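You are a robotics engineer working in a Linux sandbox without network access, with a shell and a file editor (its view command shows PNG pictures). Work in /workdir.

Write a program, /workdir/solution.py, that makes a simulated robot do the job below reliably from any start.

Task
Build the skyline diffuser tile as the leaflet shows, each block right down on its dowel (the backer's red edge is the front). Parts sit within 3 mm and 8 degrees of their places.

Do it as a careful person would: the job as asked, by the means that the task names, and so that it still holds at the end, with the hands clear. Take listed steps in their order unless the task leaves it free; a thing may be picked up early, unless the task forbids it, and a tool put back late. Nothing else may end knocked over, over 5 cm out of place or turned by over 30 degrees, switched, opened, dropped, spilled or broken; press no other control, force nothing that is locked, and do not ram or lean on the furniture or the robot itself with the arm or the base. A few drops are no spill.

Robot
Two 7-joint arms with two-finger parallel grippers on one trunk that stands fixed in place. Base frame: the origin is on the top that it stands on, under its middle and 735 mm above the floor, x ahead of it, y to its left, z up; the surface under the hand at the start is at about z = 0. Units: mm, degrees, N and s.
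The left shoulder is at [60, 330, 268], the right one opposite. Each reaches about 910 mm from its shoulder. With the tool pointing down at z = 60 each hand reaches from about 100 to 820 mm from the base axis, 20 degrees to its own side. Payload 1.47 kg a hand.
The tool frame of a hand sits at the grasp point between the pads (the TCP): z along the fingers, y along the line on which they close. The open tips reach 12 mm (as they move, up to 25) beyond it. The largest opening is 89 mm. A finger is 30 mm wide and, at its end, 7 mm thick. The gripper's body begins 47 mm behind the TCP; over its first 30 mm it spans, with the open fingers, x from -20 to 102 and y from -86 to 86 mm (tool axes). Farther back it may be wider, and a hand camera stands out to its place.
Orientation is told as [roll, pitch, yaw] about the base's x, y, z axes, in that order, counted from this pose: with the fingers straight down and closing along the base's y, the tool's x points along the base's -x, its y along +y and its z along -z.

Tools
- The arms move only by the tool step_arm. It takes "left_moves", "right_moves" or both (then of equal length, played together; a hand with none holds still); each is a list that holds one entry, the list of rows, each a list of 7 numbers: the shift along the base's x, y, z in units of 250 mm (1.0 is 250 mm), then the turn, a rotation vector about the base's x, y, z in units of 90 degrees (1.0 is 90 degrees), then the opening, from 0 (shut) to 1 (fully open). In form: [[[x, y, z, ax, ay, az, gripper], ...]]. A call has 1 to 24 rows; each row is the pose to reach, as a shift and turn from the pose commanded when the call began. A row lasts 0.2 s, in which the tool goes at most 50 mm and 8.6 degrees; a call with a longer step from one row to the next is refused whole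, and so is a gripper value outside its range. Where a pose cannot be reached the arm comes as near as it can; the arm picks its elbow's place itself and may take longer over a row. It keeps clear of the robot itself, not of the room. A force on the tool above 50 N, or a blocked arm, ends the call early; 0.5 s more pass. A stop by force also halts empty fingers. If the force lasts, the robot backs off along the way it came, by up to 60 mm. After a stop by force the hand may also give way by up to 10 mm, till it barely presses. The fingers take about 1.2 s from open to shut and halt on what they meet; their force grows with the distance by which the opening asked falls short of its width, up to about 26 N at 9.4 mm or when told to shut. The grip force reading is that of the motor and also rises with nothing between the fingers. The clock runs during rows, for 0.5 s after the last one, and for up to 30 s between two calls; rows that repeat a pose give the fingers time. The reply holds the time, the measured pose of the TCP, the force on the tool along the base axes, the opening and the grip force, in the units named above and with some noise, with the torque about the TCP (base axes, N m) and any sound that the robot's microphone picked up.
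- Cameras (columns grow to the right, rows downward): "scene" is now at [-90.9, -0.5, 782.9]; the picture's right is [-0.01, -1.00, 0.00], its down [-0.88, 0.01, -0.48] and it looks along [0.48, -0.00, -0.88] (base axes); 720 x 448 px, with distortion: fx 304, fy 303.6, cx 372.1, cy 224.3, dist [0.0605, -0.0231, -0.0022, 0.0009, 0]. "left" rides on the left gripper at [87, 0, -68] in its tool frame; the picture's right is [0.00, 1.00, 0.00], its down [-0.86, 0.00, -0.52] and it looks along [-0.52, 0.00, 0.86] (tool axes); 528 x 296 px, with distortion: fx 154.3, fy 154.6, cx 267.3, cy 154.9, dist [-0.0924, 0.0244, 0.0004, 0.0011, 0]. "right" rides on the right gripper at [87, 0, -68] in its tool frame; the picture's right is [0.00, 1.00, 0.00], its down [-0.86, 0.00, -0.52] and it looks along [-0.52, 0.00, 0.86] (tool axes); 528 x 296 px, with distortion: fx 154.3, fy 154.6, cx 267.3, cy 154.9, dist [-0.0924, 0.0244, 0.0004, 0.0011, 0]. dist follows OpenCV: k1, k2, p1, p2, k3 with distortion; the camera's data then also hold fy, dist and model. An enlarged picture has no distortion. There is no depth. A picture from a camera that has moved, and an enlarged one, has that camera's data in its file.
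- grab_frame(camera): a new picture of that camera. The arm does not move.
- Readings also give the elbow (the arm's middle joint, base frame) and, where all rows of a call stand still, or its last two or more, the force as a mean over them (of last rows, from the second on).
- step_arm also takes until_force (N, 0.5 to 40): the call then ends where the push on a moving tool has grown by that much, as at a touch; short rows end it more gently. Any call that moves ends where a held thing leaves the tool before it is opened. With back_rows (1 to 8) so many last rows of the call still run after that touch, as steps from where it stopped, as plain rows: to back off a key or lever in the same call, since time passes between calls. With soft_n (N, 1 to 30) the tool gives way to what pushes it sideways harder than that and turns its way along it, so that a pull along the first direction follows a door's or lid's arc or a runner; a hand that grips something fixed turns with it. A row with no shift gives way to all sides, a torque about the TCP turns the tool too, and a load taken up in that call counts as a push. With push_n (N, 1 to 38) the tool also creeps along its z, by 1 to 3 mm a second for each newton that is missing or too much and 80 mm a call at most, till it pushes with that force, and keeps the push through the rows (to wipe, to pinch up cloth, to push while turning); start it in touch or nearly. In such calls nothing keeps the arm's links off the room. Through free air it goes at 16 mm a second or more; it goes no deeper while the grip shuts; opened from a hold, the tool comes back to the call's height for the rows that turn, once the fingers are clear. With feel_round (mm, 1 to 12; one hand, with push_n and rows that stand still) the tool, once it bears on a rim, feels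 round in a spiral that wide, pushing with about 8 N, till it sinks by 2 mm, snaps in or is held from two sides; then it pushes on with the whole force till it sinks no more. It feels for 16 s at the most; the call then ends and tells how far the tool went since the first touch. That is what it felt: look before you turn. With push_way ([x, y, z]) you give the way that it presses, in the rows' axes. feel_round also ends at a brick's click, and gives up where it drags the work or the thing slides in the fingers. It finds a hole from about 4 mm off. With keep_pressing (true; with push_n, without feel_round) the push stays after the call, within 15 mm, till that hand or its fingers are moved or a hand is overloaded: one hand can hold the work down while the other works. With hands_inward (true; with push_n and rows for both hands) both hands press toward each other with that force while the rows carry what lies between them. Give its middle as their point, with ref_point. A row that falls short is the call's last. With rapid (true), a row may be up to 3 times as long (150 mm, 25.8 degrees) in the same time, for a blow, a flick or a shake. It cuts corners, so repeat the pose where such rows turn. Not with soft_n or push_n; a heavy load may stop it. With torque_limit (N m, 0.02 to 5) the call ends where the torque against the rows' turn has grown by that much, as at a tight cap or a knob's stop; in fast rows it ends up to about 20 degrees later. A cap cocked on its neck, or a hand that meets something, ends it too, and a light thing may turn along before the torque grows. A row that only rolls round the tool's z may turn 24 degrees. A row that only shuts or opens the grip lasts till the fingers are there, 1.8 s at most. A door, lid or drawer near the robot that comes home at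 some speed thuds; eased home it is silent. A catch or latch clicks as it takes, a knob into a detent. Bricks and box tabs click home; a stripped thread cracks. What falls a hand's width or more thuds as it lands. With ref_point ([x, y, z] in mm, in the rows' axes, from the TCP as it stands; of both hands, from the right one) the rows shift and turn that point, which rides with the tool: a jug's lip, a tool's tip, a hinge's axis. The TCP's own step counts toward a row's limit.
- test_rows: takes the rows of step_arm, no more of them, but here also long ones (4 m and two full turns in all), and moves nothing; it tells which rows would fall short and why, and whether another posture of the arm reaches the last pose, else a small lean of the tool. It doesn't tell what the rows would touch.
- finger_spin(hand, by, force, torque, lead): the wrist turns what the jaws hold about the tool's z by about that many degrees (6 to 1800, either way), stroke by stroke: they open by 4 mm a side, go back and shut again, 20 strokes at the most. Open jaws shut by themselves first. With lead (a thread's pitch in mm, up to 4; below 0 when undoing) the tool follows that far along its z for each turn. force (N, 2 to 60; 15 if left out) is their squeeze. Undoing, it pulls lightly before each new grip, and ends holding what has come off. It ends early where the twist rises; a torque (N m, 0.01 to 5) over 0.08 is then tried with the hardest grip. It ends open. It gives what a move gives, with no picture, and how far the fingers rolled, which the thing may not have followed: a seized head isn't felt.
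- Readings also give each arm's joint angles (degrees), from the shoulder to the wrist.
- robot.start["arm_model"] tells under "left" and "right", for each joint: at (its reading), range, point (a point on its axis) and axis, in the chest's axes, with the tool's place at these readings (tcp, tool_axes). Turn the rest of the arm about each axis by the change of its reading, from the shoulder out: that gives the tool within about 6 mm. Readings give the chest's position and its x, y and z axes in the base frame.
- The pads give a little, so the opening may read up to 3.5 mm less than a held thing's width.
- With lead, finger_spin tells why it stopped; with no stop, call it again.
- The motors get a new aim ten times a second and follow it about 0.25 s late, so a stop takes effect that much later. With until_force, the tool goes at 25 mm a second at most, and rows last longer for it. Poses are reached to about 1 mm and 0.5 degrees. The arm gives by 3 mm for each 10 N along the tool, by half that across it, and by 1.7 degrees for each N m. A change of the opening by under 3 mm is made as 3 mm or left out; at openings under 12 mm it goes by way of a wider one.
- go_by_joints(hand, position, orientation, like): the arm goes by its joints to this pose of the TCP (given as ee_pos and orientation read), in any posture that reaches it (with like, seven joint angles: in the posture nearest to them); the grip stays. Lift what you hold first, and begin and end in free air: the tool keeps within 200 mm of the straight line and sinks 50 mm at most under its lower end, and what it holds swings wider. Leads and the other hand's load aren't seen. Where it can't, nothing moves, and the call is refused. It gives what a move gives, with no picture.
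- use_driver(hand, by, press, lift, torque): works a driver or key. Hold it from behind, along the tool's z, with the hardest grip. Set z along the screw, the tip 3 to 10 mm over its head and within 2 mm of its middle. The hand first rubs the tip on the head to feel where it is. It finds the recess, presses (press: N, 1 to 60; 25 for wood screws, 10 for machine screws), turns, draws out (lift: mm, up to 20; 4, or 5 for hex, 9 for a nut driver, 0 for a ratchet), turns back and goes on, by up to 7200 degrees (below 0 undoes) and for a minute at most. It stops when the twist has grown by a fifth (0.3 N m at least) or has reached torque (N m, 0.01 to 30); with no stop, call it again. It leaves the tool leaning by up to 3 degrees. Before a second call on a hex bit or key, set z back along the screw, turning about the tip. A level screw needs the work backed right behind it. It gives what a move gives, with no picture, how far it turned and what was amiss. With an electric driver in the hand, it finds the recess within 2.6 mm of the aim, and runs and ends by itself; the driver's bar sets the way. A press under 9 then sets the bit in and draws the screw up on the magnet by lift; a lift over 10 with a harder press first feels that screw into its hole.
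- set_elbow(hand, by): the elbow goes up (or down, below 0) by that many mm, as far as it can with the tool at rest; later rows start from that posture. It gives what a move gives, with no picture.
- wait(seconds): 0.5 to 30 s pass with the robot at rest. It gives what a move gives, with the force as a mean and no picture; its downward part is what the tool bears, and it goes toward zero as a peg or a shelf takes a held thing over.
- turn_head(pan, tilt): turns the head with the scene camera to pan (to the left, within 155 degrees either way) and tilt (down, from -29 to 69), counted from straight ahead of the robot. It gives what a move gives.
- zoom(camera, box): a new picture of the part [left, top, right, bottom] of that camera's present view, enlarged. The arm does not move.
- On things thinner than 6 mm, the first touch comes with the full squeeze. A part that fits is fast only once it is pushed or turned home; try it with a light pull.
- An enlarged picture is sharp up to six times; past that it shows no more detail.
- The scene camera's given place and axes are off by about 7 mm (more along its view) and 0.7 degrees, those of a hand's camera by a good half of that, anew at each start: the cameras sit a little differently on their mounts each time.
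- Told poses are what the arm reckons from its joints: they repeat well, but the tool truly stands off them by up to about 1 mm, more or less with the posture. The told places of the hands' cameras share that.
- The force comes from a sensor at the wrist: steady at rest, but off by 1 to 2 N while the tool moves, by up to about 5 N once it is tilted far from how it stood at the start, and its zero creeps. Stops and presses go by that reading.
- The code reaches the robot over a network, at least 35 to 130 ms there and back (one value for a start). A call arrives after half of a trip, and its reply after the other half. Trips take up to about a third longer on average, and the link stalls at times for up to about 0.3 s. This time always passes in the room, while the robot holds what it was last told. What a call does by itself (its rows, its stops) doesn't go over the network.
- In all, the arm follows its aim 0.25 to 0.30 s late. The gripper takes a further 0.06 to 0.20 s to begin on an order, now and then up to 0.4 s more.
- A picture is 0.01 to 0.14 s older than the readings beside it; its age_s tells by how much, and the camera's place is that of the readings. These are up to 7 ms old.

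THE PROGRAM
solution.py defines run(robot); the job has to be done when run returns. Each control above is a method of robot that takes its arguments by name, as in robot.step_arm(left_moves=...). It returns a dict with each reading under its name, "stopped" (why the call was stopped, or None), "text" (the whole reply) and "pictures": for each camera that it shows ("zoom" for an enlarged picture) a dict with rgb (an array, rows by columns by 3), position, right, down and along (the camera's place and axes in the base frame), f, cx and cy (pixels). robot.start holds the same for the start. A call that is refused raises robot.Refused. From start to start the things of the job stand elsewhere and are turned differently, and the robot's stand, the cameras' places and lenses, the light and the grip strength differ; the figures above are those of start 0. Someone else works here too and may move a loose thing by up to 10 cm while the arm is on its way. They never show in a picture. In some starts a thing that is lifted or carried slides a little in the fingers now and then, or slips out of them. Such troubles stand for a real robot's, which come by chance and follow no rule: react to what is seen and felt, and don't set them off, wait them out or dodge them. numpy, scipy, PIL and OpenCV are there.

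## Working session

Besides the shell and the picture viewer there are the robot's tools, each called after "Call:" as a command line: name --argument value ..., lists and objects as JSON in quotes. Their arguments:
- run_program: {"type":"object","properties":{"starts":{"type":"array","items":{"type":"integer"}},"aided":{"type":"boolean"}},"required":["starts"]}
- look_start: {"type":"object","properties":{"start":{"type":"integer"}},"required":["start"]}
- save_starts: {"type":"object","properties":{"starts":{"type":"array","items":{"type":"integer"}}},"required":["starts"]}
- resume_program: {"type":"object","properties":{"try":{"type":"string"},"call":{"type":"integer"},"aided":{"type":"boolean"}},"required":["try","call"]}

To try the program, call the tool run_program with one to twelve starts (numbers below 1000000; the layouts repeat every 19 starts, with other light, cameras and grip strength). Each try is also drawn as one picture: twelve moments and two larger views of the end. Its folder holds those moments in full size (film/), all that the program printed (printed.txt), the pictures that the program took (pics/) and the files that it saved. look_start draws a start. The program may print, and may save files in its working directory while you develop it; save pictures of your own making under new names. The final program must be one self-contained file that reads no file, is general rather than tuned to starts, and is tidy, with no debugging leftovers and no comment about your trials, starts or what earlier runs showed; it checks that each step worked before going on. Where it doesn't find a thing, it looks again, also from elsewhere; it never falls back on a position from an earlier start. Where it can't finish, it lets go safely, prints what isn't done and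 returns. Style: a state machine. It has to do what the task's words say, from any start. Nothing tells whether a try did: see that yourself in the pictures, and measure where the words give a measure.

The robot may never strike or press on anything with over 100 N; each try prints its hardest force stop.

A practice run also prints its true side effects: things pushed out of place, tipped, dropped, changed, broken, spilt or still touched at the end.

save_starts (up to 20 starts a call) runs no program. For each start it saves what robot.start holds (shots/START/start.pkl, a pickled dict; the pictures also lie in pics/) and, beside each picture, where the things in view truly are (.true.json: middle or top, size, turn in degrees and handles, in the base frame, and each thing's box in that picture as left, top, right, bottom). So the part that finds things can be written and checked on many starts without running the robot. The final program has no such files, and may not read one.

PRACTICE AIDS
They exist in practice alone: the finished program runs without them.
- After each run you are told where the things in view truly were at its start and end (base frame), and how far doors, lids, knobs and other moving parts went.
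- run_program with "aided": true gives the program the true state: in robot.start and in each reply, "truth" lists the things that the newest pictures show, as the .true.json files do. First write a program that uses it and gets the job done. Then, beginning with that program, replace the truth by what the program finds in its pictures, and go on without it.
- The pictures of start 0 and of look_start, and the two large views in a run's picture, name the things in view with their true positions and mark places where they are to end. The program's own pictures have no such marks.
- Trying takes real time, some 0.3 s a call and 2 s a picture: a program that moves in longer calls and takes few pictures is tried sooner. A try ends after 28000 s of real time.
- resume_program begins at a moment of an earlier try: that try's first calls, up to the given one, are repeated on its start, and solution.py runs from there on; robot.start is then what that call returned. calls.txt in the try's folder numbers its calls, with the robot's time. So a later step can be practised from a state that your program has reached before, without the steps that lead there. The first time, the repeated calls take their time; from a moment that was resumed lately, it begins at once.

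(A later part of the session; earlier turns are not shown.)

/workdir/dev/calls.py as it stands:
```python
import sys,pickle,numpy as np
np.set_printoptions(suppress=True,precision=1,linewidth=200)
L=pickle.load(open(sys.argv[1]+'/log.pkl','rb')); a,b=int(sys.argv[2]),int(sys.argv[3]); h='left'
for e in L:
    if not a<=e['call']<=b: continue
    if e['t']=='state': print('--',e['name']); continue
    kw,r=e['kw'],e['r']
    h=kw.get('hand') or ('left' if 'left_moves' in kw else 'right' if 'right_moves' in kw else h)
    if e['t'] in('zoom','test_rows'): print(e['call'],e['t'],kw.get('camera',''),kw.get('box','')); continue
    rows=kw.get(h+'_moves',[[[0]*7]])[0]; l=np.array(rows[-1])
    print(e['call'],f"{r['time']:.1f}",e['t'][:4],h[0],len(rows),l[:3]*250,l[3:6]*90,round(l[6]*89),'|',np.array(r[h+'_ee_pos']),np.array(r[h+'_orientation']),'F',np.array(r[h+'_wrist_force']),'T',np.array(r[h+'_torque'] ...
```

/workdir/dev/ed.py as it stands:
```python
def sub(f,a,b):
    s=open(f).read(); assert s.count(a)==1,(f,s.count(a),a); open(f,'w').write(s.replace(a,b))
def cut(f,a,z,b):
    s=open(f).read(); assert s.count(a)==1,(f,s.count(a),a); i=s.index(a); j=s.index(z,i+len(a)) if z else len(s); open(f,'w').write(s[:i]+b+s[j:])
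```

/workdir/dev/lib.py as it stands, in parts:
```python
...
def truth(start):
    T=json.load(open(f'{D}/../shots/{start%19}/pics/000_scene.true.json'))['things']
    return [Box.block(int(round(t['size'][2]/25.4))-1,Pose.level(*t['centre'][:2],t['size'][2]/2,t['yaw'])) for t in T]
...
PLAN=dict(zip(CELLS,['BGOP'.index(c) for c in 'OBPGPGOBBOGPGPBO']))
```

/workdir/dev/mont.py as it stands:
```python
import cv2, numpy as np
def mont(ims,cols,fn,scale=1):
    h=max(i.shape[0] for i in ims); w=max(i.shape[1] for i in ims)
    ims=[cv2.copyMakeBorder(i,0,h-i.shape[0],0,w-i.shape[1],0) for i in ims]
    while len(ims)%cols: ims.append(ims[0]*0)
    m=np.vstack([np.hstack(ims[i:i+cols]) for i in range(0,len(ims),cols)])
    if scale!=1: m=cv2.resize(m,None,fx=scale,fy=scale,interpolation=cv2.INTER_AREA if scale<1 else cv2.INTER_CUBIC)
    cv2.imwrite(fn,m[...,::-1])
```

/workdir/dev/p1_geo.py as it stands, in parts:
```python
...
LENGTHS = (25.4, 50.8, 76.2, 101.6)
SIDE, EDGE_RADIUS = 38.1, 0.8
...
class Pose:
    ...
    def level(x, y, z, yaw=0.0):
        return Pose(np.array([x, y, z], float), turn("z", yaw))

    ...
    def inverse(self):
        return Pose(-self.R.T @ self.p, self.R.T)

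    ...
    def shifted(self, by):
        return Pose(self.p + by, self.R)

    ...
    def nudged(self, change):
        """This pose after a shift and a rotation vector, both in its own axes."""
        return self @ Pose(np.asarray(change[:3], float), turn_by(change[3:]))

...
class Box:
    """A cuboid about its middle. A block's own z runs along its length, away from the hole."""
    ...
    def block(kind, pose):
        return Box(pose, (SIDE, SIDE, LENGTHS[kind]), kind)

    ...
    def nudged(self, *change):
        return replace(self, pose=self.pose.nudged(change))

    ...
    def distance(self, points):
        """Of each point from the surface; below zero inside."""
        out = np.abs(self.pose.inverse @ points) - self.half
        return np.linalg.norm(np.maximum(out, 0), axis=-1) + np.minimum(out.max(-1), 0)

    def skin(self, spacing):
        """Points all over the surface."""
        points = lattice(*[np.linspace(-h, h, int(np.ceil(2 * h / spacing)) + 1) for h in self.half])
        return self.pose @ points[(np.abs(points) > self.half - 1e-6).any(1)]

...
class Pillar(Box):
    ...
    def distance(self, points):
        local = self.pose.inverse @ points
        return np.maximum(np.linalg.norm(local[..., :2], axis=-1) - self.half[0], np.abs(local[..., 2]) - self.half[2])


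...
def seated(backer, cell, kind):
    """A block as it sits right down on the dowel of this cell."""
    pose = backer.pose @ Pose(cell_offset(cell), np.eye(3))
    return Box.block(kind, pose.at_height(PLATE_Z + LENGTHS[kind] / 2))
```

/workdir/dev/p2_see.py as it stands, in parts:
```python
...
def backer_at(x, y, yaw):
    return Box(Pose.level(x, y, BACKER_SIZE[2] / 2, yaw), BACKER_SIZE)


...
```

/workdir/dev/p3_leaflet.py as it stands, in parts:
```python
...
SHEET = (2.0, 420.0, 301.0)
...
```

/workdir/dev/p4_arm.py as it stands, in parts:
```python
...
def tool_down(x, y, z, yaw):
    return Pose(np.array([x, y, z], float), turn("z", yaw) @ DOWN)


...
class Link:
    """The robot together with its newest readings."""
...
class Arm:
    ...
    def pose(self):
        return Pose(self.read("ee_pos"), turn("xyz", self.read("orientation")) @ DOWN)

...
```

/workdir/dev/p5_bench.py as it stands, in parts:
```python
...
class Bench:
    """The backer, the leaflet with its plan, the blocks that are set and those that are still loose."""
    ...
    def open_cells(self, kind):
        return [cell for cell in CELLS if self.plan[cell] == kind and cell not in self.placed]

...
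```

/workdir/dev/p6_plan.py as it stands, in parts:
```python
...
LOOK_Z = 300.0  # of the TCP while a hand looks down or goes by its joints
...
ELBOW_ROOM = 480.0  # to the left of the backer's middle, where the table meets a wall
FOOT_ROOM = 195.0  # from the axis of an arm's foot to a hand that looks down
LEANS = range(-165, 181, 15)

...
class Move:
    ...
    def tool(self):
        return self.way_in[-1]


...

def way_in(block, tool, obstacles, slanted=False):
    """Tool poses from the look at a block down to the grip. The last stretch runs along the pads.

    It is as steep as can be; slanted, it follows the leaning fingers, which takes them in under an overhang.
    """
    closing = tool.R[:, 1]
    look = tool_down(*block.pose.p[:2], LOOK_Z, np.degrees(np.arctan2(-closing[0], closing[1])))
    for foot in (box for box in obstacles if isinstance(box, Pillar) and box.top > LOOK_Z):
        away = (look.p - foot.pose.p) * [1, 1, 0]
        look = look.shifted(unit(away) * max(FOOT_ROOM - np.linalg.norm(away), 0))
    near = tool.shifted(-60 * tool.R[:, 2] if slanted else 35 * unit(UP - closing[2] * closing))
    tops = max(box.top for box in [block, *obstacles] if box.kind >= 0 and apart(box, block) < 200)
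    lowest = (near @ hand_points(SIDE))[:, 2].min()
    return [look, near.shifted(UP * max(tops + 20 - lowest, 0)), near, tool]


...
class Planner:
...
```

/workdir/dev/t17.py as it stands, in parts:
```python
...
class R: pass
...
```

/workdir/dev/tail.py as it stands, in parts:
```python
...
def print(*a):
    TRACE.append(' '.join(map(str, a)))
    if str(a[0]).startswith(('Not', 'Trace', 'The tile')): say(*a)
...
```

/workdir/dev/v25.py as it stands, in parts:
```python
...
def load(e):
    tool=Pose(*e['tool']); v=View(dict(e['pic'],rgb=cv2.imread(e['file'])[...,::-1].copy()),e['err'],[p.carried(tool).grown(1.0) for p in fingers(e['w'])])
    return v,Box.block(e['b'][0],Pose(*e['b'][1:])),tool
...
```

```bash
cd /workdir/dev; cat p4_*.py; python3 calls.py ../runs/028_start233 295 310; cat t17.py; cat tail.py
```

```text
# ---------------------------------------------------------------- the robot

DOWN = np.diag([-1.0, 1.0, -1.0])  # the tool's axes at orientation zero
FINGERTIP = 24.5  # beyond the TCP, at a block's width
FULL_OPENING = 89.0


def tool_down(x, y, z, yaw):
    return Pose(np.array([x, y, z], float), turn("z", yaw) @ DOWN)


def fingers(opening):
    tip, half = np.interp(opening, (SIDE, 55, FULL_OPENING), (FINGERTIP, 22.3, 12)), opening / 2
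    return [box_between((-x, side * half, tip - low), (x, side * (half + thick), tip - high)) for side in (1, -1)
            for x, thick, low, high in ((15, 7, 0, 9), (16, 14, 9, 40), (20, 35, 40, 56), (20, 52, 56, 72))]


@functools.lru_cache
def hand_points(opening):
    """Points all over the fingers, the gripper's body, its camera and the wrist, in the tool frame."""
    wide = np.interp(opening, (SIDE, FULL_OPENING), (77, 86))
    body = [box_between((-21, -wide, -77), (21, wide, -47)), box_between((-38, -wide, -100), (38, wide, -77)),
            box_between((21, -21, -110), (102, 21, -46)), box_between((-42, -42, -280), (42, 42, -100))]
    return np.vstack([part.skin(5) for part in fingers(opening)] + [part.skin(13) for part in body])


def zoom_box(picture, camera, points):
    """The part of a camera's full picture that holds these points."""
    local = camera.inverse @ points
    flat = np.clip(local[:, :2] / np.maximum(local[:, 2:], 1.0), -2, 2)
    radius = (flat ** 2).sum(1, keepdims=True)
    k1, k2 = picture["dist"][:2]
    distortion = np.clip(1 + k1 * radius + k2 * radius ** 2, 0.8, 1.2)
    pixels = [picture["cx"], picture["cy"]] + picture["f"] * flat * distortion
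    size = np.array(picture["rgb"].shape[1::-1])
    return [int(n) for n in (*np.clip(pixels.min(0), 0, size - 30), *np.clip(pixels.max(0), 30, size))]


class Link:
    """The robot together with its newest readings."""

    def __init__(self, robot):
        self.robot, self.start, self.readings = robot, robot.start, dict(robot.start)

    def call(self, control, **arguments):
        """The reply, or None if the call was refused."""
        try:
            reply = getattr(self.robot, control)(**arguments)
        except self.robot.Refused:
            return None
        self.readings.update(reply)
        return reply

    def zoom(self, name, camera, points):
        box = zoom_box(self.start["pictures"][name], camera, np.array(points, float))
        return self.robot.zoom(camera=name, box=box)["pictures"]["zoom"]


class Chain:
    """The kinematics of one arm."""

    def __init__(self, model, chest):
        self.at, self.limits = np.array(model["at"]), np.array(model["range"])
        self.points, self.axes = chest @ model["point"], unit(np.array(model["axis"])) @ chest.R.T
        self.tool = chest @ Pose(np.array(model["tcp"]), np.array(model["tool_axes"]).T)

    def forward(self, joints):
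        """A point on each joint's axis, the axes, and the tool's pose."""
        moved, points, axes = Pose(np.zeros(3), np.eye(3)), [], []
        for point, axis, angle in zip(self.points, self.axes, joints - self.at):
            points.append(moved @ point)
            axes.append(moved.R @ axis)
            R = moved.R @ turn_by(axis * angle)
            moved = Pose(points[-1] - R @ point, R)
        return np.array(points), np.array(axes), moved @ self.tool

    def solve(self, goal, seed, fixed=()):
        """The joint angles that reach the goal by the least motion from the seed, or None."""
        joints, free = np.array(seed, float), np.setdiff1d(range(7), fixed)
        for _ in range(15):
            points, axes, tool = self.forward(joints)
            miss = np.r_[goal.p - tool.p, 200 * cv2.Rodrigues(goal.R @ tool.R.T)[0].ravel()]
            if np.abs(miss).max() < 2.0:
                return joints
            slopes = np.vstack([np.cross(axes, tool.p - points).T, 200 * axes.T])[:, free]
            step = np.degrees(np.linalg.solve(slopes @ slopes.T + 9 * np.eye(6), miss) @ slopes)
            joints[free] += step * min(1, 25 / np.abs(step).max())

    def within_limits(self, joints):
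        return joints is not None and (joints > self.limits[:, 0] + 6).all() and (joints < self.limits[:, 1] - 6).all()

    def limbs(self, joints):
        """Points from the elbow to the wrist, and at both ends of the wrist's housing."""
        points, axes, _ = self.forward(joints)
        return np.vstack([np.linspace(points[3], points[4], 8), points[4] + np.outer((-40, 40), axes[5])])


class Arm:
    def __init__(self, link, name):
        self.link, self.name, self.side = link, name, 1 if name == "left" else -1
        start = link.start
        chest = Pose(np.array(start["chest position"]), np.array(start["chest axes"]).T)
        self.chain = Chain(start["arm_model"][name], chest)
        self.shoulder = self.chain.points[0]
        self.mount = self.pose.inverse @ camera_pose(start["pictures"][name])
        self.mount_error = np.zeros(6)
        self.commanded, self.opening = self.pose, FULL_OPENING
        self.home = tool_down(self.shoulder[0] + 320, self.shoulder[1], 540, 45 * self.side)
        self.home_joints = self.posture(self.home)
        self.twists = (0, -150) if self.side > 0 else (0, -150, 150)  # of the forearm; none with the elbow at the wall
        self.backer = None  # as this arm's own readings place it

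    def read(self, what):
        return np.array(self.link.readings[f"{self.name}_{what}"], float)

    @property
    def pose(self):
        return Pose(self.read("ee_pos"), turn("xyz", self.read("orientation")) @ DOWN)

    def posture(self, pose, twist=0):
        """Joint angles for a pose with the elbow up, or None. A twisted forearm reaches closer to the arm's foot."""
        out = pose @ [0, 0, -200] - self.shoulder
        swing = np.degrees(np.arctan2(-self.side * out[1], out[0]))
        roll = 180 + swing + self.side * Pose(pose.p, pose.R @ DOWN).yaw
        wrist = [twist, -50, wrap(roll + 180)] if twist else [0, 50, wrap(roll)]
        joints = self.chain.solve(pose, [swing, 0, 0, 130, *wrist], fixed=[4 if twist else 2])
        if joints is not None:
            joints[6] = wrap(joints[6])
        return joints if self.chain.within_limits(joints) else None

    def travel(self, pose, twist=0):
        """Go to a pose high over the table by the joints; tells whether the hand got there."""
        joints = self.posture(pose, twist)
        orientation = Rotation.from_matrix(pose.R @ DOWN).as_euler("xyz", degrees=True)
        reply = joints is not None and self.link.call(
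            "go_by_joints", hand=self.name, position=pose.p.tolist(), orientation=orientation.tolist(),
            like=joints.tolist())
        return bool(reply) and self.arrived(pose)

    def is_at(self, pose):
        here = self.pose
        return np.linalg.norm(pose.p - here.p) < 3 and np.linalg.norm(turn_between(here.R, pose.R)) < 1.5

    def arrived(self, pose):
        self.commanded = pose if self.is_at(pose) else self.pose
        return self.commanded is pose

    def rows(self, poses):
        start = self.commanded
        rows = [[*(pose.p - start.p) / 250, *turn_between(start.R, pose.R) / 90, self.opening / FULL_OPENING]
                for pose in poses]
        return {f"{self.name}_moves": [np.array(rows).tolist()]}

    def can_follow(self, poses):
        reply = self.link.call("test_rows", **self.rows(poses))
        return bool(reply) and "fall short" not in reply["text"]

    def move(self, *goals, step=30.0, **options):
        """Along straight lines through the goals; tells whether nothing stopped the hand."""
        poses = along([self.commanded, *goals], step, 6)
        for first in range(0, len(poses), 23):
            part = poses[first:first + 23]
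            reply = self.link.call("step_arm", **self.rows(part + part[-1:]), **options)
            if not reply:
                return False
            if reply["stopped"]:
                self.arrived(part[-1].at_height(self.pose.p[2]))
                return False
            if not self.arrived(part[-1]):
                return False
        return True

    def back_off(self, by):
        """Go slowly up; tells whether the hand rose. A push before it leaves the motors' aim some mm too low."""
        height = self.pose.p[2]
        self.move(self.commanded.shifted(UP * by), step=7.0)
        self.commanded = self.pose
        return self.pose.p[2] > height + by - 11

    def feel_down(self, z, step=2.5):
        """Go down slowly to this height; tells whether the way was free."""
        return self.move(self.commanded.at_height(z), step=step, until_force=4)

    def press(self, push, z):
        """Push down for a moment, giving way to the sides; tells which way from the TCP the push met height z."""
        before = self.read("wrist_force"), self.read("torque")
        self.link.call("step_arm", **self.rows([self.commanded] * 8), push_n=push, push_way=[0, 0, -1], soft_n=1.5)
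        self.commanded = self.pose
        force = self.read("wrist_force") - before[0]
        torque = 1000 * (self.read("torque") - before[1]) - np.cross(UP * (z - self.pose.p[2]), force)
        return np.array([-torque[1], torque[0], 0]) / max(force[2], 1.0)

    def set_opening(self, opening):
        self.opening = opening
        self.move(self.commanded)

    @property
    def holds_block(self):
        return self.opening == 0 and abs(self.read("gripper_width") - SIDE) < 2.5

    def picture(self, points):
        return self.link.zoom(self.name, self.pose @ self.mount, points)

    def view(self, points):
        covers = [part.carried(self.pose).grown(1.0) for part in fingers(float(self.read("gripper_width")))]
        return View(self.picture(points), self.mount_error, covers)
295 test_rows  
296 596.0 step r 9 [ -42.9   33.9 -204.7] [ 0.   0.  -0.8] 52 | [170.  241.2  95.6] [  0.1  -0.1 174.8] F [0.7 0.2 0.2] T [-30.  80.   0.] w 52.0  
297 598.8 step r 11 [  0.   0. -41.] [0. 0. 0.] 52 | [169.1 241.5  54.3] [  0.2  -0.1 174.8] F [ 0.7  0.2 -0.1] T [-20.  70. -10.] w 52.0  
298 zoom right [199, 127, 333, 253]
299 600.5 step r 2 [0. 0. 0.] [0. 0. 0.] 0 | [169.1 241.5  54.5] [  0.1   0.  174.8] F [0.6 0.  0.3] T [-10.  60. -10.] w 38.0  
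-- carry
300 601.9 step r 4 [ 0.  0. 10.] [0. 0. 0.] 0 | [169.  242.1  64.4] [  0.1  -0.1 174.8] F [ 0.7  0.  -0.5] T [  0.  80. -10.] w 38.0  
301 603.1 step r 14 [ 191.3 -214.    69.2] [ 0.   0.  -1.2] 0 | [169.3 241.5 129. ] [  0.2  -0.1 174.8] F [ 0.5  0.3 -0.3] T [-40.  60. -10.] w 38.0  
-- reroute
-- carry
302 603.9 step r 4 [ 0.  0. 10.] [0. 0. 0.] 0 | [169.3 241.6 128.9] [  0.1  -0.1 174.8] F [ 0.5  0.2 -0.2] T [-30.  50. -20.] w 38.0  
-- reroute
-- carry
303 604.7 step r 4 [ 0.  0. 10.] [0. 0. 0.] 0 | [169.4 241.6 128.9] [  0.1  -0.1 174.8] F [ 0.6  0.1 -0.4] T [-20.  60. -10.] w 38.0  
-- reroute
-- carry
304 605.6 step r 2 [ 0.  0. 15.] [0. 0. 0.] 0 | [169.4 241.6 128.9] [  0.1  -0.1 174.8] F [ 0.6  0.1 -0.3] T [-20.  70. -20.] w 38.0  
305 607.3 step r 5 [111.4 -16.7  15. ] [ 0.1 -0.1  4.3] 0 | [281.6 224.6 144.6] [ -0.1   0.  178.8] F [ 0.5  0.  -0.3] T [  0.  50. -10.] w 38.0  
306 608.7 step r 2 [0. 0. 0.] [0. 0. 0.] 50 | [280.4 224.6 144.4] [ -0.1   0.  178.8] F [ 0.6  0.2 -0.2] T [-30.  70. -10.] w 50.0  
307 610.5 step r 2 [0. 0. 0.] [0. 0. 0.] 0 | [280.5 224.6 144.3] [ -0.1   0.  178.8] F [ 0.6  0.3 -0.2] T [-50.  70. -10.] w 0.0  
308 611.9 step r 4 [ 0.  0. 10.] [0. 0. 0.] 0 | [280.3 224.9 154.6] [ -0.1   0.  178.8] F [ 0.6  0.  -0.1] T [-10.  70. -10.] w 0.0  
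309 613.1 step r 3 [ 14.6 -14.3   5. ] [ 0.  -0.   0.9] 0 | [296.1 210.1 159.1] [ -0.1   0.  179.7] F [ 0.3 -0.2 -0.1] T [30. 20.  0.] w 0.0  
-- lost
310 614.7 step r 2 [0. 0. 0.] [0. 0. 0.] 45 | [295.4 210.4 159.1] [ -0.2   0.  179.7] F [0.4 0.1 0.1] T [-10.  40. -10.] w 45.5  
from lib import *
class R: pass
import sys, multiprocessing as mp
def layouts():
    if os.path.exists('/tmp/lay.pkl'): return pickle.load(open('/tmp/lay.pkl','rb'))
    out={}
    for run in sorted(glob.glob('../runs/0[12]*_start*/log.pkl')):
        st=int(run.split('start')[1].split('/')[0])
        if st%19 in out or int(run.split('/')[2][:3])<17: continue
        for e in pickle.load(open(run,'rb')):
            if e['t']=='zoom':
                z=pickle.loads(e['state'])
                if z['leaflet']: out[st%19]=(z['backer'],z['leaflet']); break
    pickle.dump(out,open('/tmp/lay.pkl','wb')); return out
L=layouts()
def case(seed):
    rng=np.random.default_rng(seed); lay=sorted(L)[seed%len(L)]
    r=R(); r.start=pickle.load(open(f'../shots/{lay}/start.pkl','rb')); link=Link(r); arms=[Arm(link,'left'),Arm(link,'right')]
    T=truth(lay); b=Bench(arms); P=Planner(b,arms); b.backer,b.leaflet,b.plan,b.loose=backer_at(*L[lay][0]),Box(Pose(*L[lay][1]),SHEET),PLAN,list(T)
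    k=int(rng.integers(4)); n=4*k+3
    order=sorted(T,key=lambda t:(t.kind,rng.random()))
    for t in order[:n]: b.loose.remove(t); c=b.open_cells(t.kind)[0]; b.placed[c]=seated(b.backer,c,t.kind)
    t=order[n]; b.loose.remove(t); up=rng.random()<.5
    board=b.leaflet.grown((2,6,6)); foot=b.leaflet.nudged(45,0,0,0,0,0).grown((45,6,6))
    for _ in range(99999):
        p=b.backer.pose.p[:2]+rng.uniform([0,-420],[250,420])
        f=Box.block(k,Pose.level(*p,LENGTHS[k]/2,rng.random()*360) if up else Pose.level(*p,SIDE/2,rng.random()*360).nudged([0,0,0,0,90,0]))
        sk=f.skin(8)
        if 3<foot.distance(sk).min()<30 and min(o.distance(sk).min() for o in [b.backer,*b.placed.values(),*b.loose])>.5: break
    b.loose.append(f); return b,P,f,k,lay,up
def one(seed):
    b,P,f,k,lay,up=case(seed); out=[]; t0=time.time(); m=None
    while b.step==k and len(out)<12:
        m=P.next_move(m and m.arm)
        if not m: out.append('FAIL'); break
        b.take(m.block); c=b.cell_under(m.goal); b.add(m.goal)
        if not m.grasp: out.append(f'DRAG{(m.goal.pose.p-m.block.pose.p)[:2].round()}'); P.failures.append(m)
        elif not c: out.append(f'{m.arm.name[0]}{m.twist or ""}{"S"*m.slanted}k{m.block.kind} {m.block.pose.R[2,2]:.0f}>{m.goal.pose.R[2,2]:.0f}')
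    ok=b.step!=k
    return ok,f"{seed} L{lay} k{k} up{int(up)} inleaf{(b.leaflet.pose.inverse@f.pose.p)[:2].round()} rel{(f.pose.p-b.backer.pose.p)[:2].round()} {round(time.time()-t0)}s {out}"
if __name__=='__main__':
    seeds=range(int(sys.argv[1]),int(sys.argv[2])) if len(sys.argv)==3 else list(map(int,sys.argv[1].split(',')))
    with mp.Pool(os.cpu_count()) as p: res=p.map(one,seeds,1)
    for ok,s in res:
        if not ok or len(seeds)<30: print(s[:200])
    print(sum(ok for ok,s in res),'of',len(res),'layouts',len(L))


# ======== DEV ONLY
import pickle, time, traceback
np.set_printoptions(suppress=True, precision=1, linewidth=200)
LOG = []; TRACE = []; say = print
INJECT = {}; STRESS = True; FORCE_DRAG = False
def print(*a):
    TRACE.append(' '.join(map(str, a)))
    if str(a[0]).startswith(('Not', 'Trace', 'The tile')): say(*a)
def _wrap():
    global run, fit_tile, fit_held, find_fallen, right_way_round
    def state(name):
        f = getattr(Job, name)
        def g(self):
            t = time.process_time(); LOG.append(dict(t='state', name=name, call=N[0]))
            if name == 'carry':
                C[0] += 1
                if C[0] in INJECT:
                    a, m = self.move.arm, self.move; part = INJECT[C[0]]
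                    a.move(m.route[0]); a.move(m.route[0].toward(m.route[-1], part).shifted(np.array([7., 9, 0])))
                    a.set_opening(50); a.set_opening(0); print('   INJECTED', a.pose.p)
            r = f(self); extra = ''; m = self.move; rd = self.link.readings
            if name in ('choose', 'approach', 'reroute') and m: extra = f'{m.arm.name}{m.twist or ""} k{m.block.kind} {m.block.pose.p} up{m.block.pose.R[2,2]:.1f} tilt{np.degrees(np.arccos(min(1,-m.tool.R[2,2]))):.0f} {"SLANT " * m.slanted}g{m.grasp.cost if m.grasp else -1:.1f} c{m.cost:.1f} -> {self.bench.cell_under(m.goal) or m.goal.pose.p}'
            if name in ('survey', 'approach', 'search'): extra += f' miss{[self.bench.missing(k) for k in range(4)]}'
            if name == 'calibrate': extra = ' '.join(f'{a.backer.pose.p[:2]} {a.backer.pose.yaw:.2f} {a.mount_error}' for a in self.arms if a.backer) + f' scene {self.scene_error}'
            if name == 'read_plan' and self.bench.plan: extra = ''.join('BGOP'[k] for k in self.bench.plan.values()) + f' {self.bench.leaflet.pose.p}'
            if name == 'aim' and self.held:
                d = m.grasp.pose @ self.held.pose; extra = f'held {d.p} {turn_between(np.eye(3), d.R)}'
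            if name in ('seat', 'set_down') and self.held:
                a = m.arm; extra = f'off {a.pose.p - self.down.p}'
            if name not in ('carry', 'release', 'grip') or r.name not in ('AIM', 'CHOOSE', 'CARRY') or (name, r.name) == ('grip', 'CHOOSE'): print(f'{N[0]} t{rd["time"]:.0f} cpu{time.process_time()-t:.1f} {name}->{r.name} {extra} {INFO or ""}'[:900])
            if r.name in ('LOST', 'REROUTE', 'DRAG') or (name, r.name) in (('grip', 'APPROACH'), ('approach', 'CHOOSE'), ('seat', 'CARRY'), ('inspect', 'CHOOSE'), ('grip', 'CHOOSE')): EV.append(f'{N[0]}:{name[:3]}>{r.name.lower()[:3]}')
            INFO.clear()
            return r
        setattr(Job, name, g)
    for s in State:
        if s is not State.DONE: state(s.name.lower())
    N = [0]; C = [0]; INFO = []; EV = []
    ft, fh, ff, rw = fit_tile, fit_held, find_fallen, right_way_round
    def fit_tile(view, backer, placed):
        r = ft(view, backer, placed); INFO.append(f'tile{(r[0].pose.p-backer.pose.p)[:2]} {r[0].pose.yaw-backer.pose.yaw:.2f} s{r[1]:.2f}'); return r
    def find_fallen(views, kind, known, area):
        r = ff(views, kind, known, area); INFO.append(f'fallen k{kind} n{len(views)} ' + (f'{r.pose.p} ax{r.pose.R[:,2]}' if r else 'none')); return r
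    def right_way_round(view, block, behind):
        r = rw(view, block, behind)
        if r is not block: INFO.append('end unseen' if r is None else 'FLIPPED')
        return r
    nm = Planner.next_move; D = [0]
    def next_move(P, busy):
        fallen = [b for b in P.bench.loose if not b.upright]
        n = sum(k <= C[0] for k in INJECT)
        if FORCE_DRAG and fallen and D[0] < n:
            D[0] = n; m = P.drag(fallen[0])
            if m: return m
        return nm(P, busy)
    Planner.next_move = next_move
    pr = Arm.press
    def press(a, f, z):
        j = J[0]; before = a.pose.p - j.down.p; r = pr(a, f, z); INFO.append(f'{before}>{a.pose.p - j.down.p} c{r[:2]}'); return r
    Arm.press = press
    class Spy:
        def __init__(s, robot): s.r = robot; s.start = robot.start; s.Refused = robot.Refused
        def __getattr__(s, name):
            def f(**kw):
                N[0] += 1
                try: r = getattr(s.r, name)(**kw)
                except s.Refused as e:
                    print('   REFUSED', name, str(e)[:160]); raise
                if r.get('stopped') and 'until_force' not in kw: print('   STOP', name, r['stopped'])
                if name == 'test_rows' and 'short' in r['text']: print('   ', r['text'][:200])
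                e = dict(t=name, call=N[0], kw=kw, r={k: v for k, v in r.items() if k != 'pictures'})
                if name == 'zoom':
                    p = dict(r['pictures']['zoom']); p.pop('rgb'); e['pic'] = p
                    e['state'] = pickle.dumps(dict(loose=[(b.kind, b.pose.p, b.pose.R) for b in J[0].bench.loose], placed=list(J[0].bench.placed), held=J[0].held and (J[0].held.kind, J[0].held.pose.p, J[0].held.pose.R), me={a.name: a.mount_error for a in J[0].arms}, se=J[0].scene_error, rd={k: v for k, v in J[0].link.readings.items() if k not in ('pictures', 'arm_model')}, backer=J[0].bench.backer and (*J[0].bench.backer.pose.p[:2], J[0].bench.backer.pose.yaw), leaflet=J[0].bench.leaflet and (J[0].bench.leaflet.pose.p, J[0].bench.leaflet.pose.R)))
                LOG.append(e)
                return r
            return f
    J = []
    def run(robot):
        t = time.time()
        if STRESS:
            rng = np.random.default_rng(int(abs(robot.start['pictures']['scene']['position'][0] * 1000)))
            for k in (rng.integers(1, 5), rng.integers(8, 12), rng.integers(14, 18), rng.integers(20, 24)): INJECT[int(k)] = rng.uniform(.55, 1.0)
        try:
            J.append(Job(Spy(robot))); J[0].run()
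        except Exception: print(traceback.format_exc()[-900:])
        pickle.dump(LOG, open('log.pkl', 'wb'))
        open('trace.txt', 'w').write('\n'.join(TRACE) + '\n')
        say('placed', len(J[0].bench.placed), 'real', round(time.time() - t), 'cpu', round(time.process_time()), ' '.join(EV)[:400])
_wrap()
```

```bash
cd /workdir/dev; python3 - <<'E'
import pickle
L=pickle.load(open('../runs/028_start233/log.pkl','rb'))
for e in L:
    if e['t']!='state' and 292<=e['call']<=305 and e['t']!='zoom':
        print(e['call'],e['t'],e['r'].get('stopped'))
        if e['call'] in(295,301,302,304,305):
            import numpy as np
            np.set_printoptions(suppress=True,precision=1)
            k=[k for k in e['kw'] if k.endswith('moves')][0]
            print(np.array(e['kw'][k][0])[:,:6]*[250,250,250,90,90,90])
            print(e['r']['text'][:1200])
E
grep -n "^2[89][0-9]\|^30[0-9]" ../runs/028_start233/trace.txt | cut -c1-250
```

```text
292 step_arm None
293 go_by_joints None
295 test_rows None
[[ -42.9   33.9 -204.7    0.     0.    -0.8]
 [ -42.9   33.9 -210.7    0.     0.    -0.8]
 [ -42.9   33.9 -245.7    0.     0.    -0.8]
 [ -42.9   33.9 -166.7    0.     0.    -0.8]
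 [ 148.  -180.  -166.7    0.     0.    -2. ]
 [ 148.  -180.  -233.7    0.     0.    -2. ]]
every row is in reach
296 step_arm None
297 step_arm None
299 step_arm None
300 step_arm None
301 step_arm None
[[   0.     0.    23.1    0.     0.     0. ]
 [   0.     0.    46.1    0.     0.     0. ]
 [   0.     0.    69.2    0.     0.     0. ]
 [  19.1  -21.4   69.2    0.     0.    -0.1]
 [  38.3  -42.8   69.2    0.     0.    -0.2]
 [  57.4  -64.2   69.2    0.     0.    -0.4]
 [  76.5  -85.6   69.2    0.     0.    -0.5]
 [  95.6 -107.    69.2    0.     0.    -0.6]
 [ 114.8 -128.4   69.2    0.     0.    -0.7]
 [ 133.9 -149.8   69.2    0.     0.    -0.9]
 [ 153.  -171.2   69.2    0.     0.    -1. ]
 [ 172.1 -192.6   69.2    0.     0.    -1.1]
 [ 191.3 -214.    69.2    0.     0.    -1.2]
 [ 191.3 -214.    69.2    0.     0.    -1.2]]
time: 603.1
left_ee_pos: [380.1, 329.4, 539.7]
left_orientation: [0.0, -0.2, 45.2]
left_wrist_force: [-0.6, 0.2, -0.8]
left_torque: [-0.02, -0.08, -0.01]
left_gripper_width: 44.8
left_gripper_force: 0.1
left_joint angles: [1.6, -15.7, -0.9, 79.2, -0.4, 116.3, -134.4]
left_elbow: [30.9, 332.0, 563.9]
right_ee_pos: [169.3, 241.5, 129.0]
right_orientation: [0.2, -0.1, 174.8]
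right_wrist_force: [0.5, 0.3, -0.3]
right_torque: [-0.04, 0.06, -0.01]
right_gripper_width: 38.0
right_gripper_force: 27.7
right_joint angles: [75.5, 27.1, 4.3, 97.3, -2.3, 55.9, 85.9]
right_elbow: [100.9, -155.0, 505.2]
right hand out of reach, approached as far as the arm can: row 3 (row 3: the arm would meet the other arm; short by 4.0 mm and 0.0 degrees)
right joints allow a turn about the tool's z of: [100.0, -110.0]
chest position: [0.0, -0.1, 267.9]
chest axes: [[1.0, 0.0, 0.0], [0.0, 1.0, 0.0], [0.0, 0.0, 1.0]]
head pan, tilt: [1.4, 61.5]
302 step_arm None
[[ 0.   0.   3.3  0.   0.   0. ]
 [ 0.   0.   6.7  0.   0.   0. ]
 [ 0.   0.  10.   0.   0.   0. ]
 [ 0.   0.  10.   0.   0.   0. ]]
time: 603.9
left_ee_pos: [380.1, 329.4, 539.7]
left_orientation: [0.0, -0.2, 45.2]
left_wrist_force: [-0.6, 0.2, -0.8]
left_torque: [-0.03, -0.1, 0.0]
left_gripper_width: 44.8
left_gripper_force: 0.0
left_joint angles: [1.6, -15.7, -1.0, 79.2, -0.4, 116.3, -134.4]
left_elbow: [30.9, 332.0, 563.9]
right_ee_pos: [169.3, 241.6, 128.9]
right_orientation: [0.1, -0.1, 174.8]
right_wrist_force: [0.5, 0.2, -0.2]
right_torque: [-0.03, 0.05, -0.02]
right_gripper_width: 38.0
right_gripper_force: 27.8
right_joint angles: [75.5, 27.1, 4.3, 97.3, -2.3, 55.9, 85.9]
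right_elbow: [100.9, -155.0, 505.2]
right hand out of reach, approached as far as the arm can: row 1 (row 1: the arm would meet the other arm; short by 3.0 mm and 0.0 degrees)
right joints allow a turn about the tool's z of: [100.0, -110.0]
chest position: [0.0, -0.1, 267.9]
chest axes: [[1.0, 0.0, 0.0], [0.0, 1.0, 0.0], [0.0, 0.0, 1.0]]
head pan, tilt: [1.4, 61.5]
303 step_arm None
304 step_arm None
[[ 0.  0. 15.  0.  0.  0.]
 [ 0.  0. 15.  0.  0.  0.]]
time: 605.6
left_ee_pos: [380.1, 329.4, 539.7]
left_orientation: [0.0, -0.2, 45.2]
left_wrist_force: [-0.7, 0.2, -0.8]
left_torque: [-0.02, -0.11, 0.0]
left_gripper_width: 44.8
left_gripper_force: 0.0
left_joint angles: [1.6, -15.7, -0.9, 79.2, -0.4, 116.3, -134.4]
left_elbow: [30.9, 332.0, 563.9]
right_ee_pos: [169.4, 241.6, 128.9]
right_orientation: [0.1, -0.1, 174.8]
right_wrist_force: [0.6, 0.1, -0.3]
right_torque: [-0.02, 0.07, -0.02]
right_gripper_width: 38.0
right_gripper_force: 27.6
right_joint angles: [75.5, 27.1, 4.3, 97.3, -2.3, 55.9, 85.9]
right_elbow: [100.9, -155.0, 505.2]
right hand out of reach, approached as far as the arm can: row 1 (row 1: the arm would meet the other arm; short by 15.0 mm and 0.0 degrees)
right joints allow a turn about the tool's z of: [100.0, -110.0]
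chest position: [0.0, -0.1, 267.9]
chest axes: [[1.0, 0.0, 0.0], [0.0, 1.0, 0.0], [0.0, 0.0, 1.0]]
head pan, tilt: [1.4, 61.5]
305 step_arm None
[[ 27.8  -4.2   3.8   0.   -0.    1.1]
 [ 55.7  -8.4   7.5   0.   -0.    2.2]
 [ 83.5 -12.5  11.2   0.1  -0.1   3.2]
 [111.4 -16.7  15.    0.1  -0.1   4.3]
 [111.4 -16.7  15.    0.1  -0.1   4.3]]
time: 607.3
left_ee_pos: [380.2, 329.4, 539.7]
left_orientation: [0.0, -0.2, 45.2]
left_wrist_force: [-0.6, 0.2, -0.7]
left_torque: [-0.02, -0.1, 0.0]
left_gripper_width: 44.8
left_gripper_force: 0.1
left_joint angles: [1.6, -15.7, -1.0, 79.2, -0.4, 116.3, -134.4]
left_elbow: [30.9, 332.0, 563.9]
right_ee_pos: [281.6, 224.6, 144.6]
right_orientation: [-0.1, 0.0, 178.8]
right_wrist_force: [0.5, 0.0, -0.3]
right_torque: [0.0, 0.05, -0.01]
right_gripper_width: 38.0
right_gripper_force: 27.6
right_joint angles: [65.9, 28.8, 2.9, 92.0, -1.6, 59.2, 70.4]
right_elbow: [134.0, -158.0, 500.1]
right joints allow a turn about the tool's z of: [130.0, -270.0]
chest position: [0.0, -0.1, 267.9]
chest axes: [[1.0, 0.0, 0.0], [0.0, 1.0, 0.0], [0.0, 0.0, 1.0]]
head pan, tilt: [1.4, 61.5]
70:288 t580 cpu0.3 aim->SEAT held [0.3 0.  0.6] [-0.   0.1 -0. ] ['tile[-0.7  0.3] -0.08 s0.90']
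71:289 t584 cpu0.0 seat->RELEASE off [0.2 0.2 0.1] 
72:291 t587 cpu0.6 choose->APPROACH right k1 [170.  241.7  25.4] up1.0 tilt0 g0.0 c5.5 -> (1, 1) 
73:294 t592 cpu0.5 approach->GRIP right k1 [169.3 241.7  25.4] up1.0 tilt0 g0.0 c5.5 -> (1, 1) miss[0, 0, 0, 0] 
74:301 t603 cpu0.0 carry->REROUTE  
75:301 t603 cpu0.0 reroute->CARRY right k1 [169.3 241.7  25.4] up1.0 tilt0 g0.0 c5.5 -> [295.  210.6  25.4] 
76:302 t604 cpu0.0 carry->REROUTE  
77:302 t604 cpu0.0 reroute->CARRY right k1 [169.3 241.7  25.4] up1.0 tilt0 g0.0 c5.5 -> [295.  210.6  25.4] 
78:303 t605 cpu0.0 carry->REROUTE  
79:303 t605 cpu0.0 reroute->CARRY right k1 [169.3 241.7  25.4] up1.0 tilt0 g0.0 c5.5 -> [295.  210.6  25.4] 
81:309 t613 cpu0.0 carry->LOST  
```

```bash
cd /workdir/dev; cat ed.py; sed -n 1,140p p1_geo.py | grep -n "def \|class " ; sed -n '/^class Box/,$p' p1_geo.py | head -130
cat > t20.py <<'E'
from t17 import *
import t17
def case(seed):
    rng=np.random.default_rng(seed); lay=sorted(L)[seed%len(L)]
    r=R(); r.start=pickle.load(open(f'../shots/{lay}/start.pkl','rb')); link=Link(r); arms=[Arm(link,'left'),Arm(link,'right')]
    T=truth(lay); b=Bench(arms); P=Planner(b,arms); b.backer,b.leaflet,b.plan,b.loose=backer_at(*L[lay][0]),Box(Pose(*L[lay][1]),SHEET),PLAN,list(T)
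    k=int(rng.integers(4)); n=4*k+3
    order=sorted(T,key=lambda t:(t.kind,rng.random()))
    for t in order[:n]: b.loose.remove(t); c=b.open_cells(t.kind)[0]; b.placed[c]=seated(b.backer,c,t.kind)
    t=order[n]; b.loose.remove(t); up=rng.random()<.7
    for _ in range(99999):
        p=(b.backer.pose@[*rng.uniform([270,-450],[350,450]),0])[:2]
        f=Box.block(k,Pose.level(*p,LENGTHS[k]/2,rng.random()*360) if up else Pose.level(*p,SIDE/2,rng.random()*360).nudged([0,0,0,0,90,0]))
        sk=f.skin(8)
        if abs((b.leaflet.pose.inverse@f.pose.p)[1])>260 and min(o.distance(sk).min() for o in [b.backer,*b.furniture,*b.loose])>.5: break
    b.loose.append(f); return b,P,f,k,lay,up
t17.case=case
if __name__=='__main__':
    seeds=range(int(sys.argv[1]),int(sys.argv[2])) if len(sys.argv)==3 else list(map(int,sys.argv[1].split(',')))
    with mp.Pool(os.cpu_count()) as p: res=p.map(one,seeds,1)
    for ok,s in res:
        if not ok or len(seeds)<30: print(s[:200])
    print(sum(ok for ok,s in res),'of',len(res),'layouts',len(L))
E
time python3 t20.py 0 57
```

```text
def sub(f,a,b):
    s=open(f).read(); assert s.count(a)==1,(f,s.count(a),a); open(f,'w').write(s.replace(a,b))
def cut(f,a,z,b):
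    s=open(f).read(); assert s.count(a)==1,(f,s.count(a),a); i=s.index(a); j=s.index(z,i+len(a)) if z else len(s); open(f,'w').write(s[:i]+b+s[j:])
3:The state machine is the class Job at the end. It finds the backer, reads the leaflet's plan and then sets
35:def turn(axis, degrees):
39:def turn_by(rotation_vector):
43:def turn_between(start, end):
48:def wrap(angle, period=360.0):
52:def unit(vectors):
56:def lattice(*axes):
61:class Pose:
66:    def level(x, y, z, yaw=0.0):
69:    def __matmul__(self, other):
75:    def inverse(self):
79:    def yaw(self):
82:    def shifted(self, by):
85:    def at_height(self, z):
88:    def nudged(self, change):
92:    def toward(self, other, part):
96:def along(poses, mm, degrees):
107:class Box:
114:    def block(kind, pose):
118:    def half(self):
122:    def corners(self):
126:    def bounds(self):
130:    def bottom(self):
134:    def top(self):
138:    def upright(self):
class Box:
    """A cuboid about its middle. A block's own z runs along its length, away from the hole."""
    pose: Pose
    size: tuple
    kind: int = -1

    @staticmethod
    def block(kind, pose):
        return Box(pose, (SIDE, SIDE, LENGTHS[kind]), kind)

    @property
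    def half(self):
        return np.array(self.size) / 2

    def corners(self):
        return self.pose @ (lattice((-1, 1), (-1, 1), (-1, 1)) * self.half)

    def bounds(self):
        return self.corners.min(0), self.corners.max(0)

    @property
    def bottom(self):
        return self.bounds[0][2]

    @property
    def top(self):
        return self.bounds[1][2]

    @property
    def upright(self):
        return self.pose.R[2, 2] > 0.99

    def carried(self, frame):
        return replace(self, pose=frame @ self.pose)

    def nudged(self, *change):
        return replace(self, pose=self.pose.nudged(change))

    def grown(self, by):
        return replace(self, size=tuple(np.array(self.size) + 2 * np.asarray(by)))

    def distance(self, points):
        """Of each point from the surface; below zero inside."""
        out = np.abs(self.pose.inverse @ points) - self.half
        return np.linalg.norm(np.maximum(out, 0), axis=-1) + np.minimum(out.max(-1), 0)

    def skin(self, spacing):
        """Points all over the surface."""
        points = lattice(*[np.linspace(-h, h, int(np.ceil(2 * h / spacing)) + 1) for h in self.half])
        return self.pose @ points[(np.abs(points) > self.half - 1e-6).any(1)]

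    def entry(self, eye, points):
        """Where the line from the eye to each point enters the box, as a part of its length; else infinity."""
        start = self.pose.inverse @ eye
        way = self.pose.inverse @ points - start + 1e-9
        a, b = (-self.half - start) / way, (self.half - start) / way
        enters, leaves = np.minimum(a, b).max(-1), np.maximum(a, b).min(-1)
        return np.where((enters < leaves) & (leaves > 0), enters, np.inf)

    def hides(self, eye, points):
        return self.entry(eye, points) < 1

    def outline(self, eye, creases=True, count=7):
        """Points on the edges that the eye sees, and the edges' directions, in the box's own axes."""
        eye = self.pose.inverse @ eye
        radius = EDGE_RADIUS if self.kind >= 0 else 0.0
        points, ways = [], []
        for axis, i, j in ((0, 1, 2), (1, 0, 2), (2, 0, 1)):
            for signs in np.array([(-1, -1), (-1, 1), (1, -1), (1, 1)]):
                corner = signs * self.half[[i, j]]
                sight = signs * (eye[[i, j]] - corner)
                faces = (sight > 0).sum()
                if faces == 1 or (faces == 2 and creases):
                    outward = unit(np.abs(sight[::-1]) if faces == 1 else np.ones(2))
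                    edge = np.zeros((count, 3))
                    edge[:, axis] = np.linspace(-0.8, 0.8, count) * self.half[axis]
                    edge[:, [i, j]] = corner - radius * signs * (1 - outward)
                    points.append(edge)
                    ways.append(np.tile(np.eye(3)[axis], (count, 1)))
        return np.vstack(points), np.vstack(ways)

    def faces(self, eye):
        """Points on the faces that are turned to the eye, in the base frame."""
        eye = self.pose.inverse @ eye
        spots = lattice((-0.6, 0, 0.6), (-0.6, 0, 0.6))
        seen = [np.insert(spots, axis, np.sign(eye[axis]), axis=1) for axis in range(3)
                if abs(eye[axis]) - self.half[axis] > 0.15 * np.linalg.norm(eye)]
        return self.pose @ (np.vstack(seen) * self.half)


class Pillar(Box):
    """A round column that just fills its box."""

    def distance(self, points):
        local = self.pose.inverse @ points
        return np.maximum(np.linalg.norm(local[..., :2], axis=-1) - self.half[0], np.abs(local[..., 2]) - self.half[2])


def box_between(low, high, kind=-1):
    return Box(Pose(np.add(low, high) / 2, np.eye(3)), tuple(np.abs(np.subtract(high, low))), kind)


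TABLE = box_between((-500, -1500, -100), (1500, 1500, 0))


def apart(a, b):
    """The level distance between the middles of two boxes."""
    return np.linalg.norm((a.pose.p - b.pose.p)[:2])


def overlap(a, b):
    return a.distance(b.pose.p) < 60 and a.distance(b.grown(-4).skin(15)).min() < 0


def area_round(point, reach):
    """An area of the table, as (least x, most x, least y, most y)."""
    return point[0] - reach, point[0] + reach, point[1] - reach, point[1] + reach


def area_corners(area, height):
    return lattice(area[:2], area[2:], (0, height))


def inside(area, box):
    return area[0] < box.pose.p[0] < area[1] and area[2] < box.pose.p[1] < area[3]


def cell_offset(cell):
2 L2 k3 up1 inleaf[120. 427.] rel[349. 315.] 2s ['FAIL']
3 L3 k3 up1 inleaf[ 118. -380.] rel[ 281. -458.] 2s ['FAIL']
4 L4 k2 up0 inleaf[  99. -289.] rel[ 291. -243.] 3s ['FAIL']
5 L5 k2 up1 inleaf[  58. -465.] rel[ 278. -429.] 2s ['FAIL']
12 L12 k2 up0 inleaf[146. 482.] rel[386. 339.] 2s ['FAIL']
13 L13 k3 up1 inleaf[150. 477.] rel[380. 390.] 2s ['FAIL']
14 L14 k0 up1 inleaf[ 143. -330.] rel[ 272. -457.] 2s ['FAIL']
16 L16 k2 up1 inleaf[  97. -363.] rel[ 295. -352.] 2s ['FAIL']
17 L17 k2 up1 inleaf[180. 340.] rel[374. 242.] 2s ['FAIL']
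18 L18 k3 up1 inleaf[ 118. -386.] rel[ 303. -370.] 2s ['FAIL']
23 L4 k0 up1 inleaf[ 115. -520.] rel[ 294. -475.] 2s ['FAIL']
27 L8 k0 up1 inleaf[ 114. -366.] rel[ 289. -461.] 2s ['FAIL']
32 L13 k3 up1 inleaf[  83. -393.] rel[ 289. -479.] 2s ['FAIL']
37 L18 k0 up0 inleaf[ 122. -499.] rel[ 278. -481.] 2s ['FAIL']
39 L1 k3 up0 inleaf[ 102. -309.] rel[ 292. -379.] 2s ['FAIL']
41 L3 k2 up1 inleaf[ 120. -266.] rel[ 294. -344.] 2s ['FAIL']
43 L5 k2 up0 inleaf[  87. -492.] rel[ 301. -456.] 1s ['FAIL']
44 L6 k2 up0 inleaf[ 135. -304.] rel[ 293. -408.] 2s ['FAIL']
45 L7 k3 up0 inleaf[ 100. -359.] rel[ 271. -442.] 2s ['FAIL']
46 L8 k2 up1 inleaf[  97. -385.] rel[ 282. -481.] 2s ['FAIL']
47 L9 k0 up0 inleaf[ 129. -261.] rel[ 308. -313.] 2s ['FAIL']
52 L14 k3 up1 inleaf[ 132. -292.] rel[ 285. -420.] 2s ['FAIL']
54 L16 k1 up0 inleaf[ 108. -397.] rel[ 293. -386.] 2s ['FAIL']
56 L18 k1 up1 inleaf[ 133. -420.] rel[ 303. -404.] 3s ['FAIL']
33 of 57 layouts 19
real	0m57.665s
user	1m51.650s
sys	0m0.157s
```

```bash
cd /workdir/dev; mkdir -p bak/v028; cp p?_*.py bak/v028/
python3 - <<'E'
from ed import *
f='p6_plan.py'
sub(f,'''FOOT_ROOM = 195.0  # from the axis of an arm's foot to a hand that looks down
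''','''WRIST_ROOM = 130.0  # from a wall or an arm's foot to a hand that is up in the air
''')
sub(f,'''def way_in(block''','''def off_tall_things(pose, obstacles):
    """The pose shifted to where the wrist has room beside the walls and the arms' feet."""
    for box in (box for box in obstacles if box.top > LOOK_Z):
        gap, *beside = box.distance(pose.p + [[0, 0, 0], [1, 0, 0], [0, 1, 0]])
        pose = pose.shifted(np.r_[beside - gap, 0] * max(WRIST_ROOM - gap, 0))
    return pose


def way_in(block''')
cut(f,'''    look = tool_down(*block.pose.p[:2]''','''    near = tool.shifted(-60''','''    heading = np.degrees(np.arctan2(-closing[0], closing[1]))
    look = off_tall_things(tool_down(*block.pose.p[:2], LOOK_Z, heading), obstacles)
''')
E
cat lib.py | head -20; time python3 t20.py 0 57
```

```text
import os,glob,pickle,json,time
D=os.path.dirname(os.path.abspath(__file__))
exec(''.join(open(f).read() for f in sorted(glob.glob(D+'/p[0-9]_*.py'))))
from mont import mont
np.set_printoptions(suppress=True,precision=2,linewidth=180)
def truth(start):
    T=json.load(open(f'{D}/../shots/{start%19}/pics/000_scene.true.json'))['things']
    return [Box.block(int(round(t['size'][2]/25.4))-1,Pose.level(*t['centre'][:2],t['size'][2]/2,t['yaw'])) for t in T]
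def draw(im,view,box,col=(255,0,0),k=1):
    c=((view.project(box.corners)+.5)*k-.5)*16
    for i in range(8):
        for b in (1,2,4):
            if not i&b: cv2.line(im,tuple(c[i].astype(int)),tuple(c[i|b].astype(int)),col,1,cv2.LINE_AA,4)
class Shot: pass
def shots(run):
    """the zooms of a run with the program's state at the time"""
    L=pickle.load(open(f'{D}/../runs/{run}/log.pkl','rb')); F=sorted(glob.glob(f'{D}/../runs/{run}/pics/*_zoom.png')); out=[]; st=''; n=0
    for e in L:
        if e['t']=='state': st=e['name']
        if e['t']!='zoom': continue
23 L4 k0 up1 inleaf[ 115. -520.] rel[ 294. -475.] 3s ['FAIL']
27 L8 k0 up1 inleaf[ 114. -366.] rel[ 289. -461.] 3s ['FAIL']
32 L13 k3 up1 inleaf[  83. -393.] rel[ 289. -479.] 2s ['FAIL']
41 L3 k2 up1 inleaf[ 120. -266.] rel[ 294. -344.] 2s ['FAIL']
43 L5 k2 up0 inleaf[  87. -492.] rel[ 301. -456.] 3s ['FAIL']
46 L8 k2 up1 inleaf[  97. -385.] rel[ 282. -481.] 2s ['FAIL']
51 of 57 layouts 19
real	1m45.462s
user	2m54.177s
sys	0m0.121s
```

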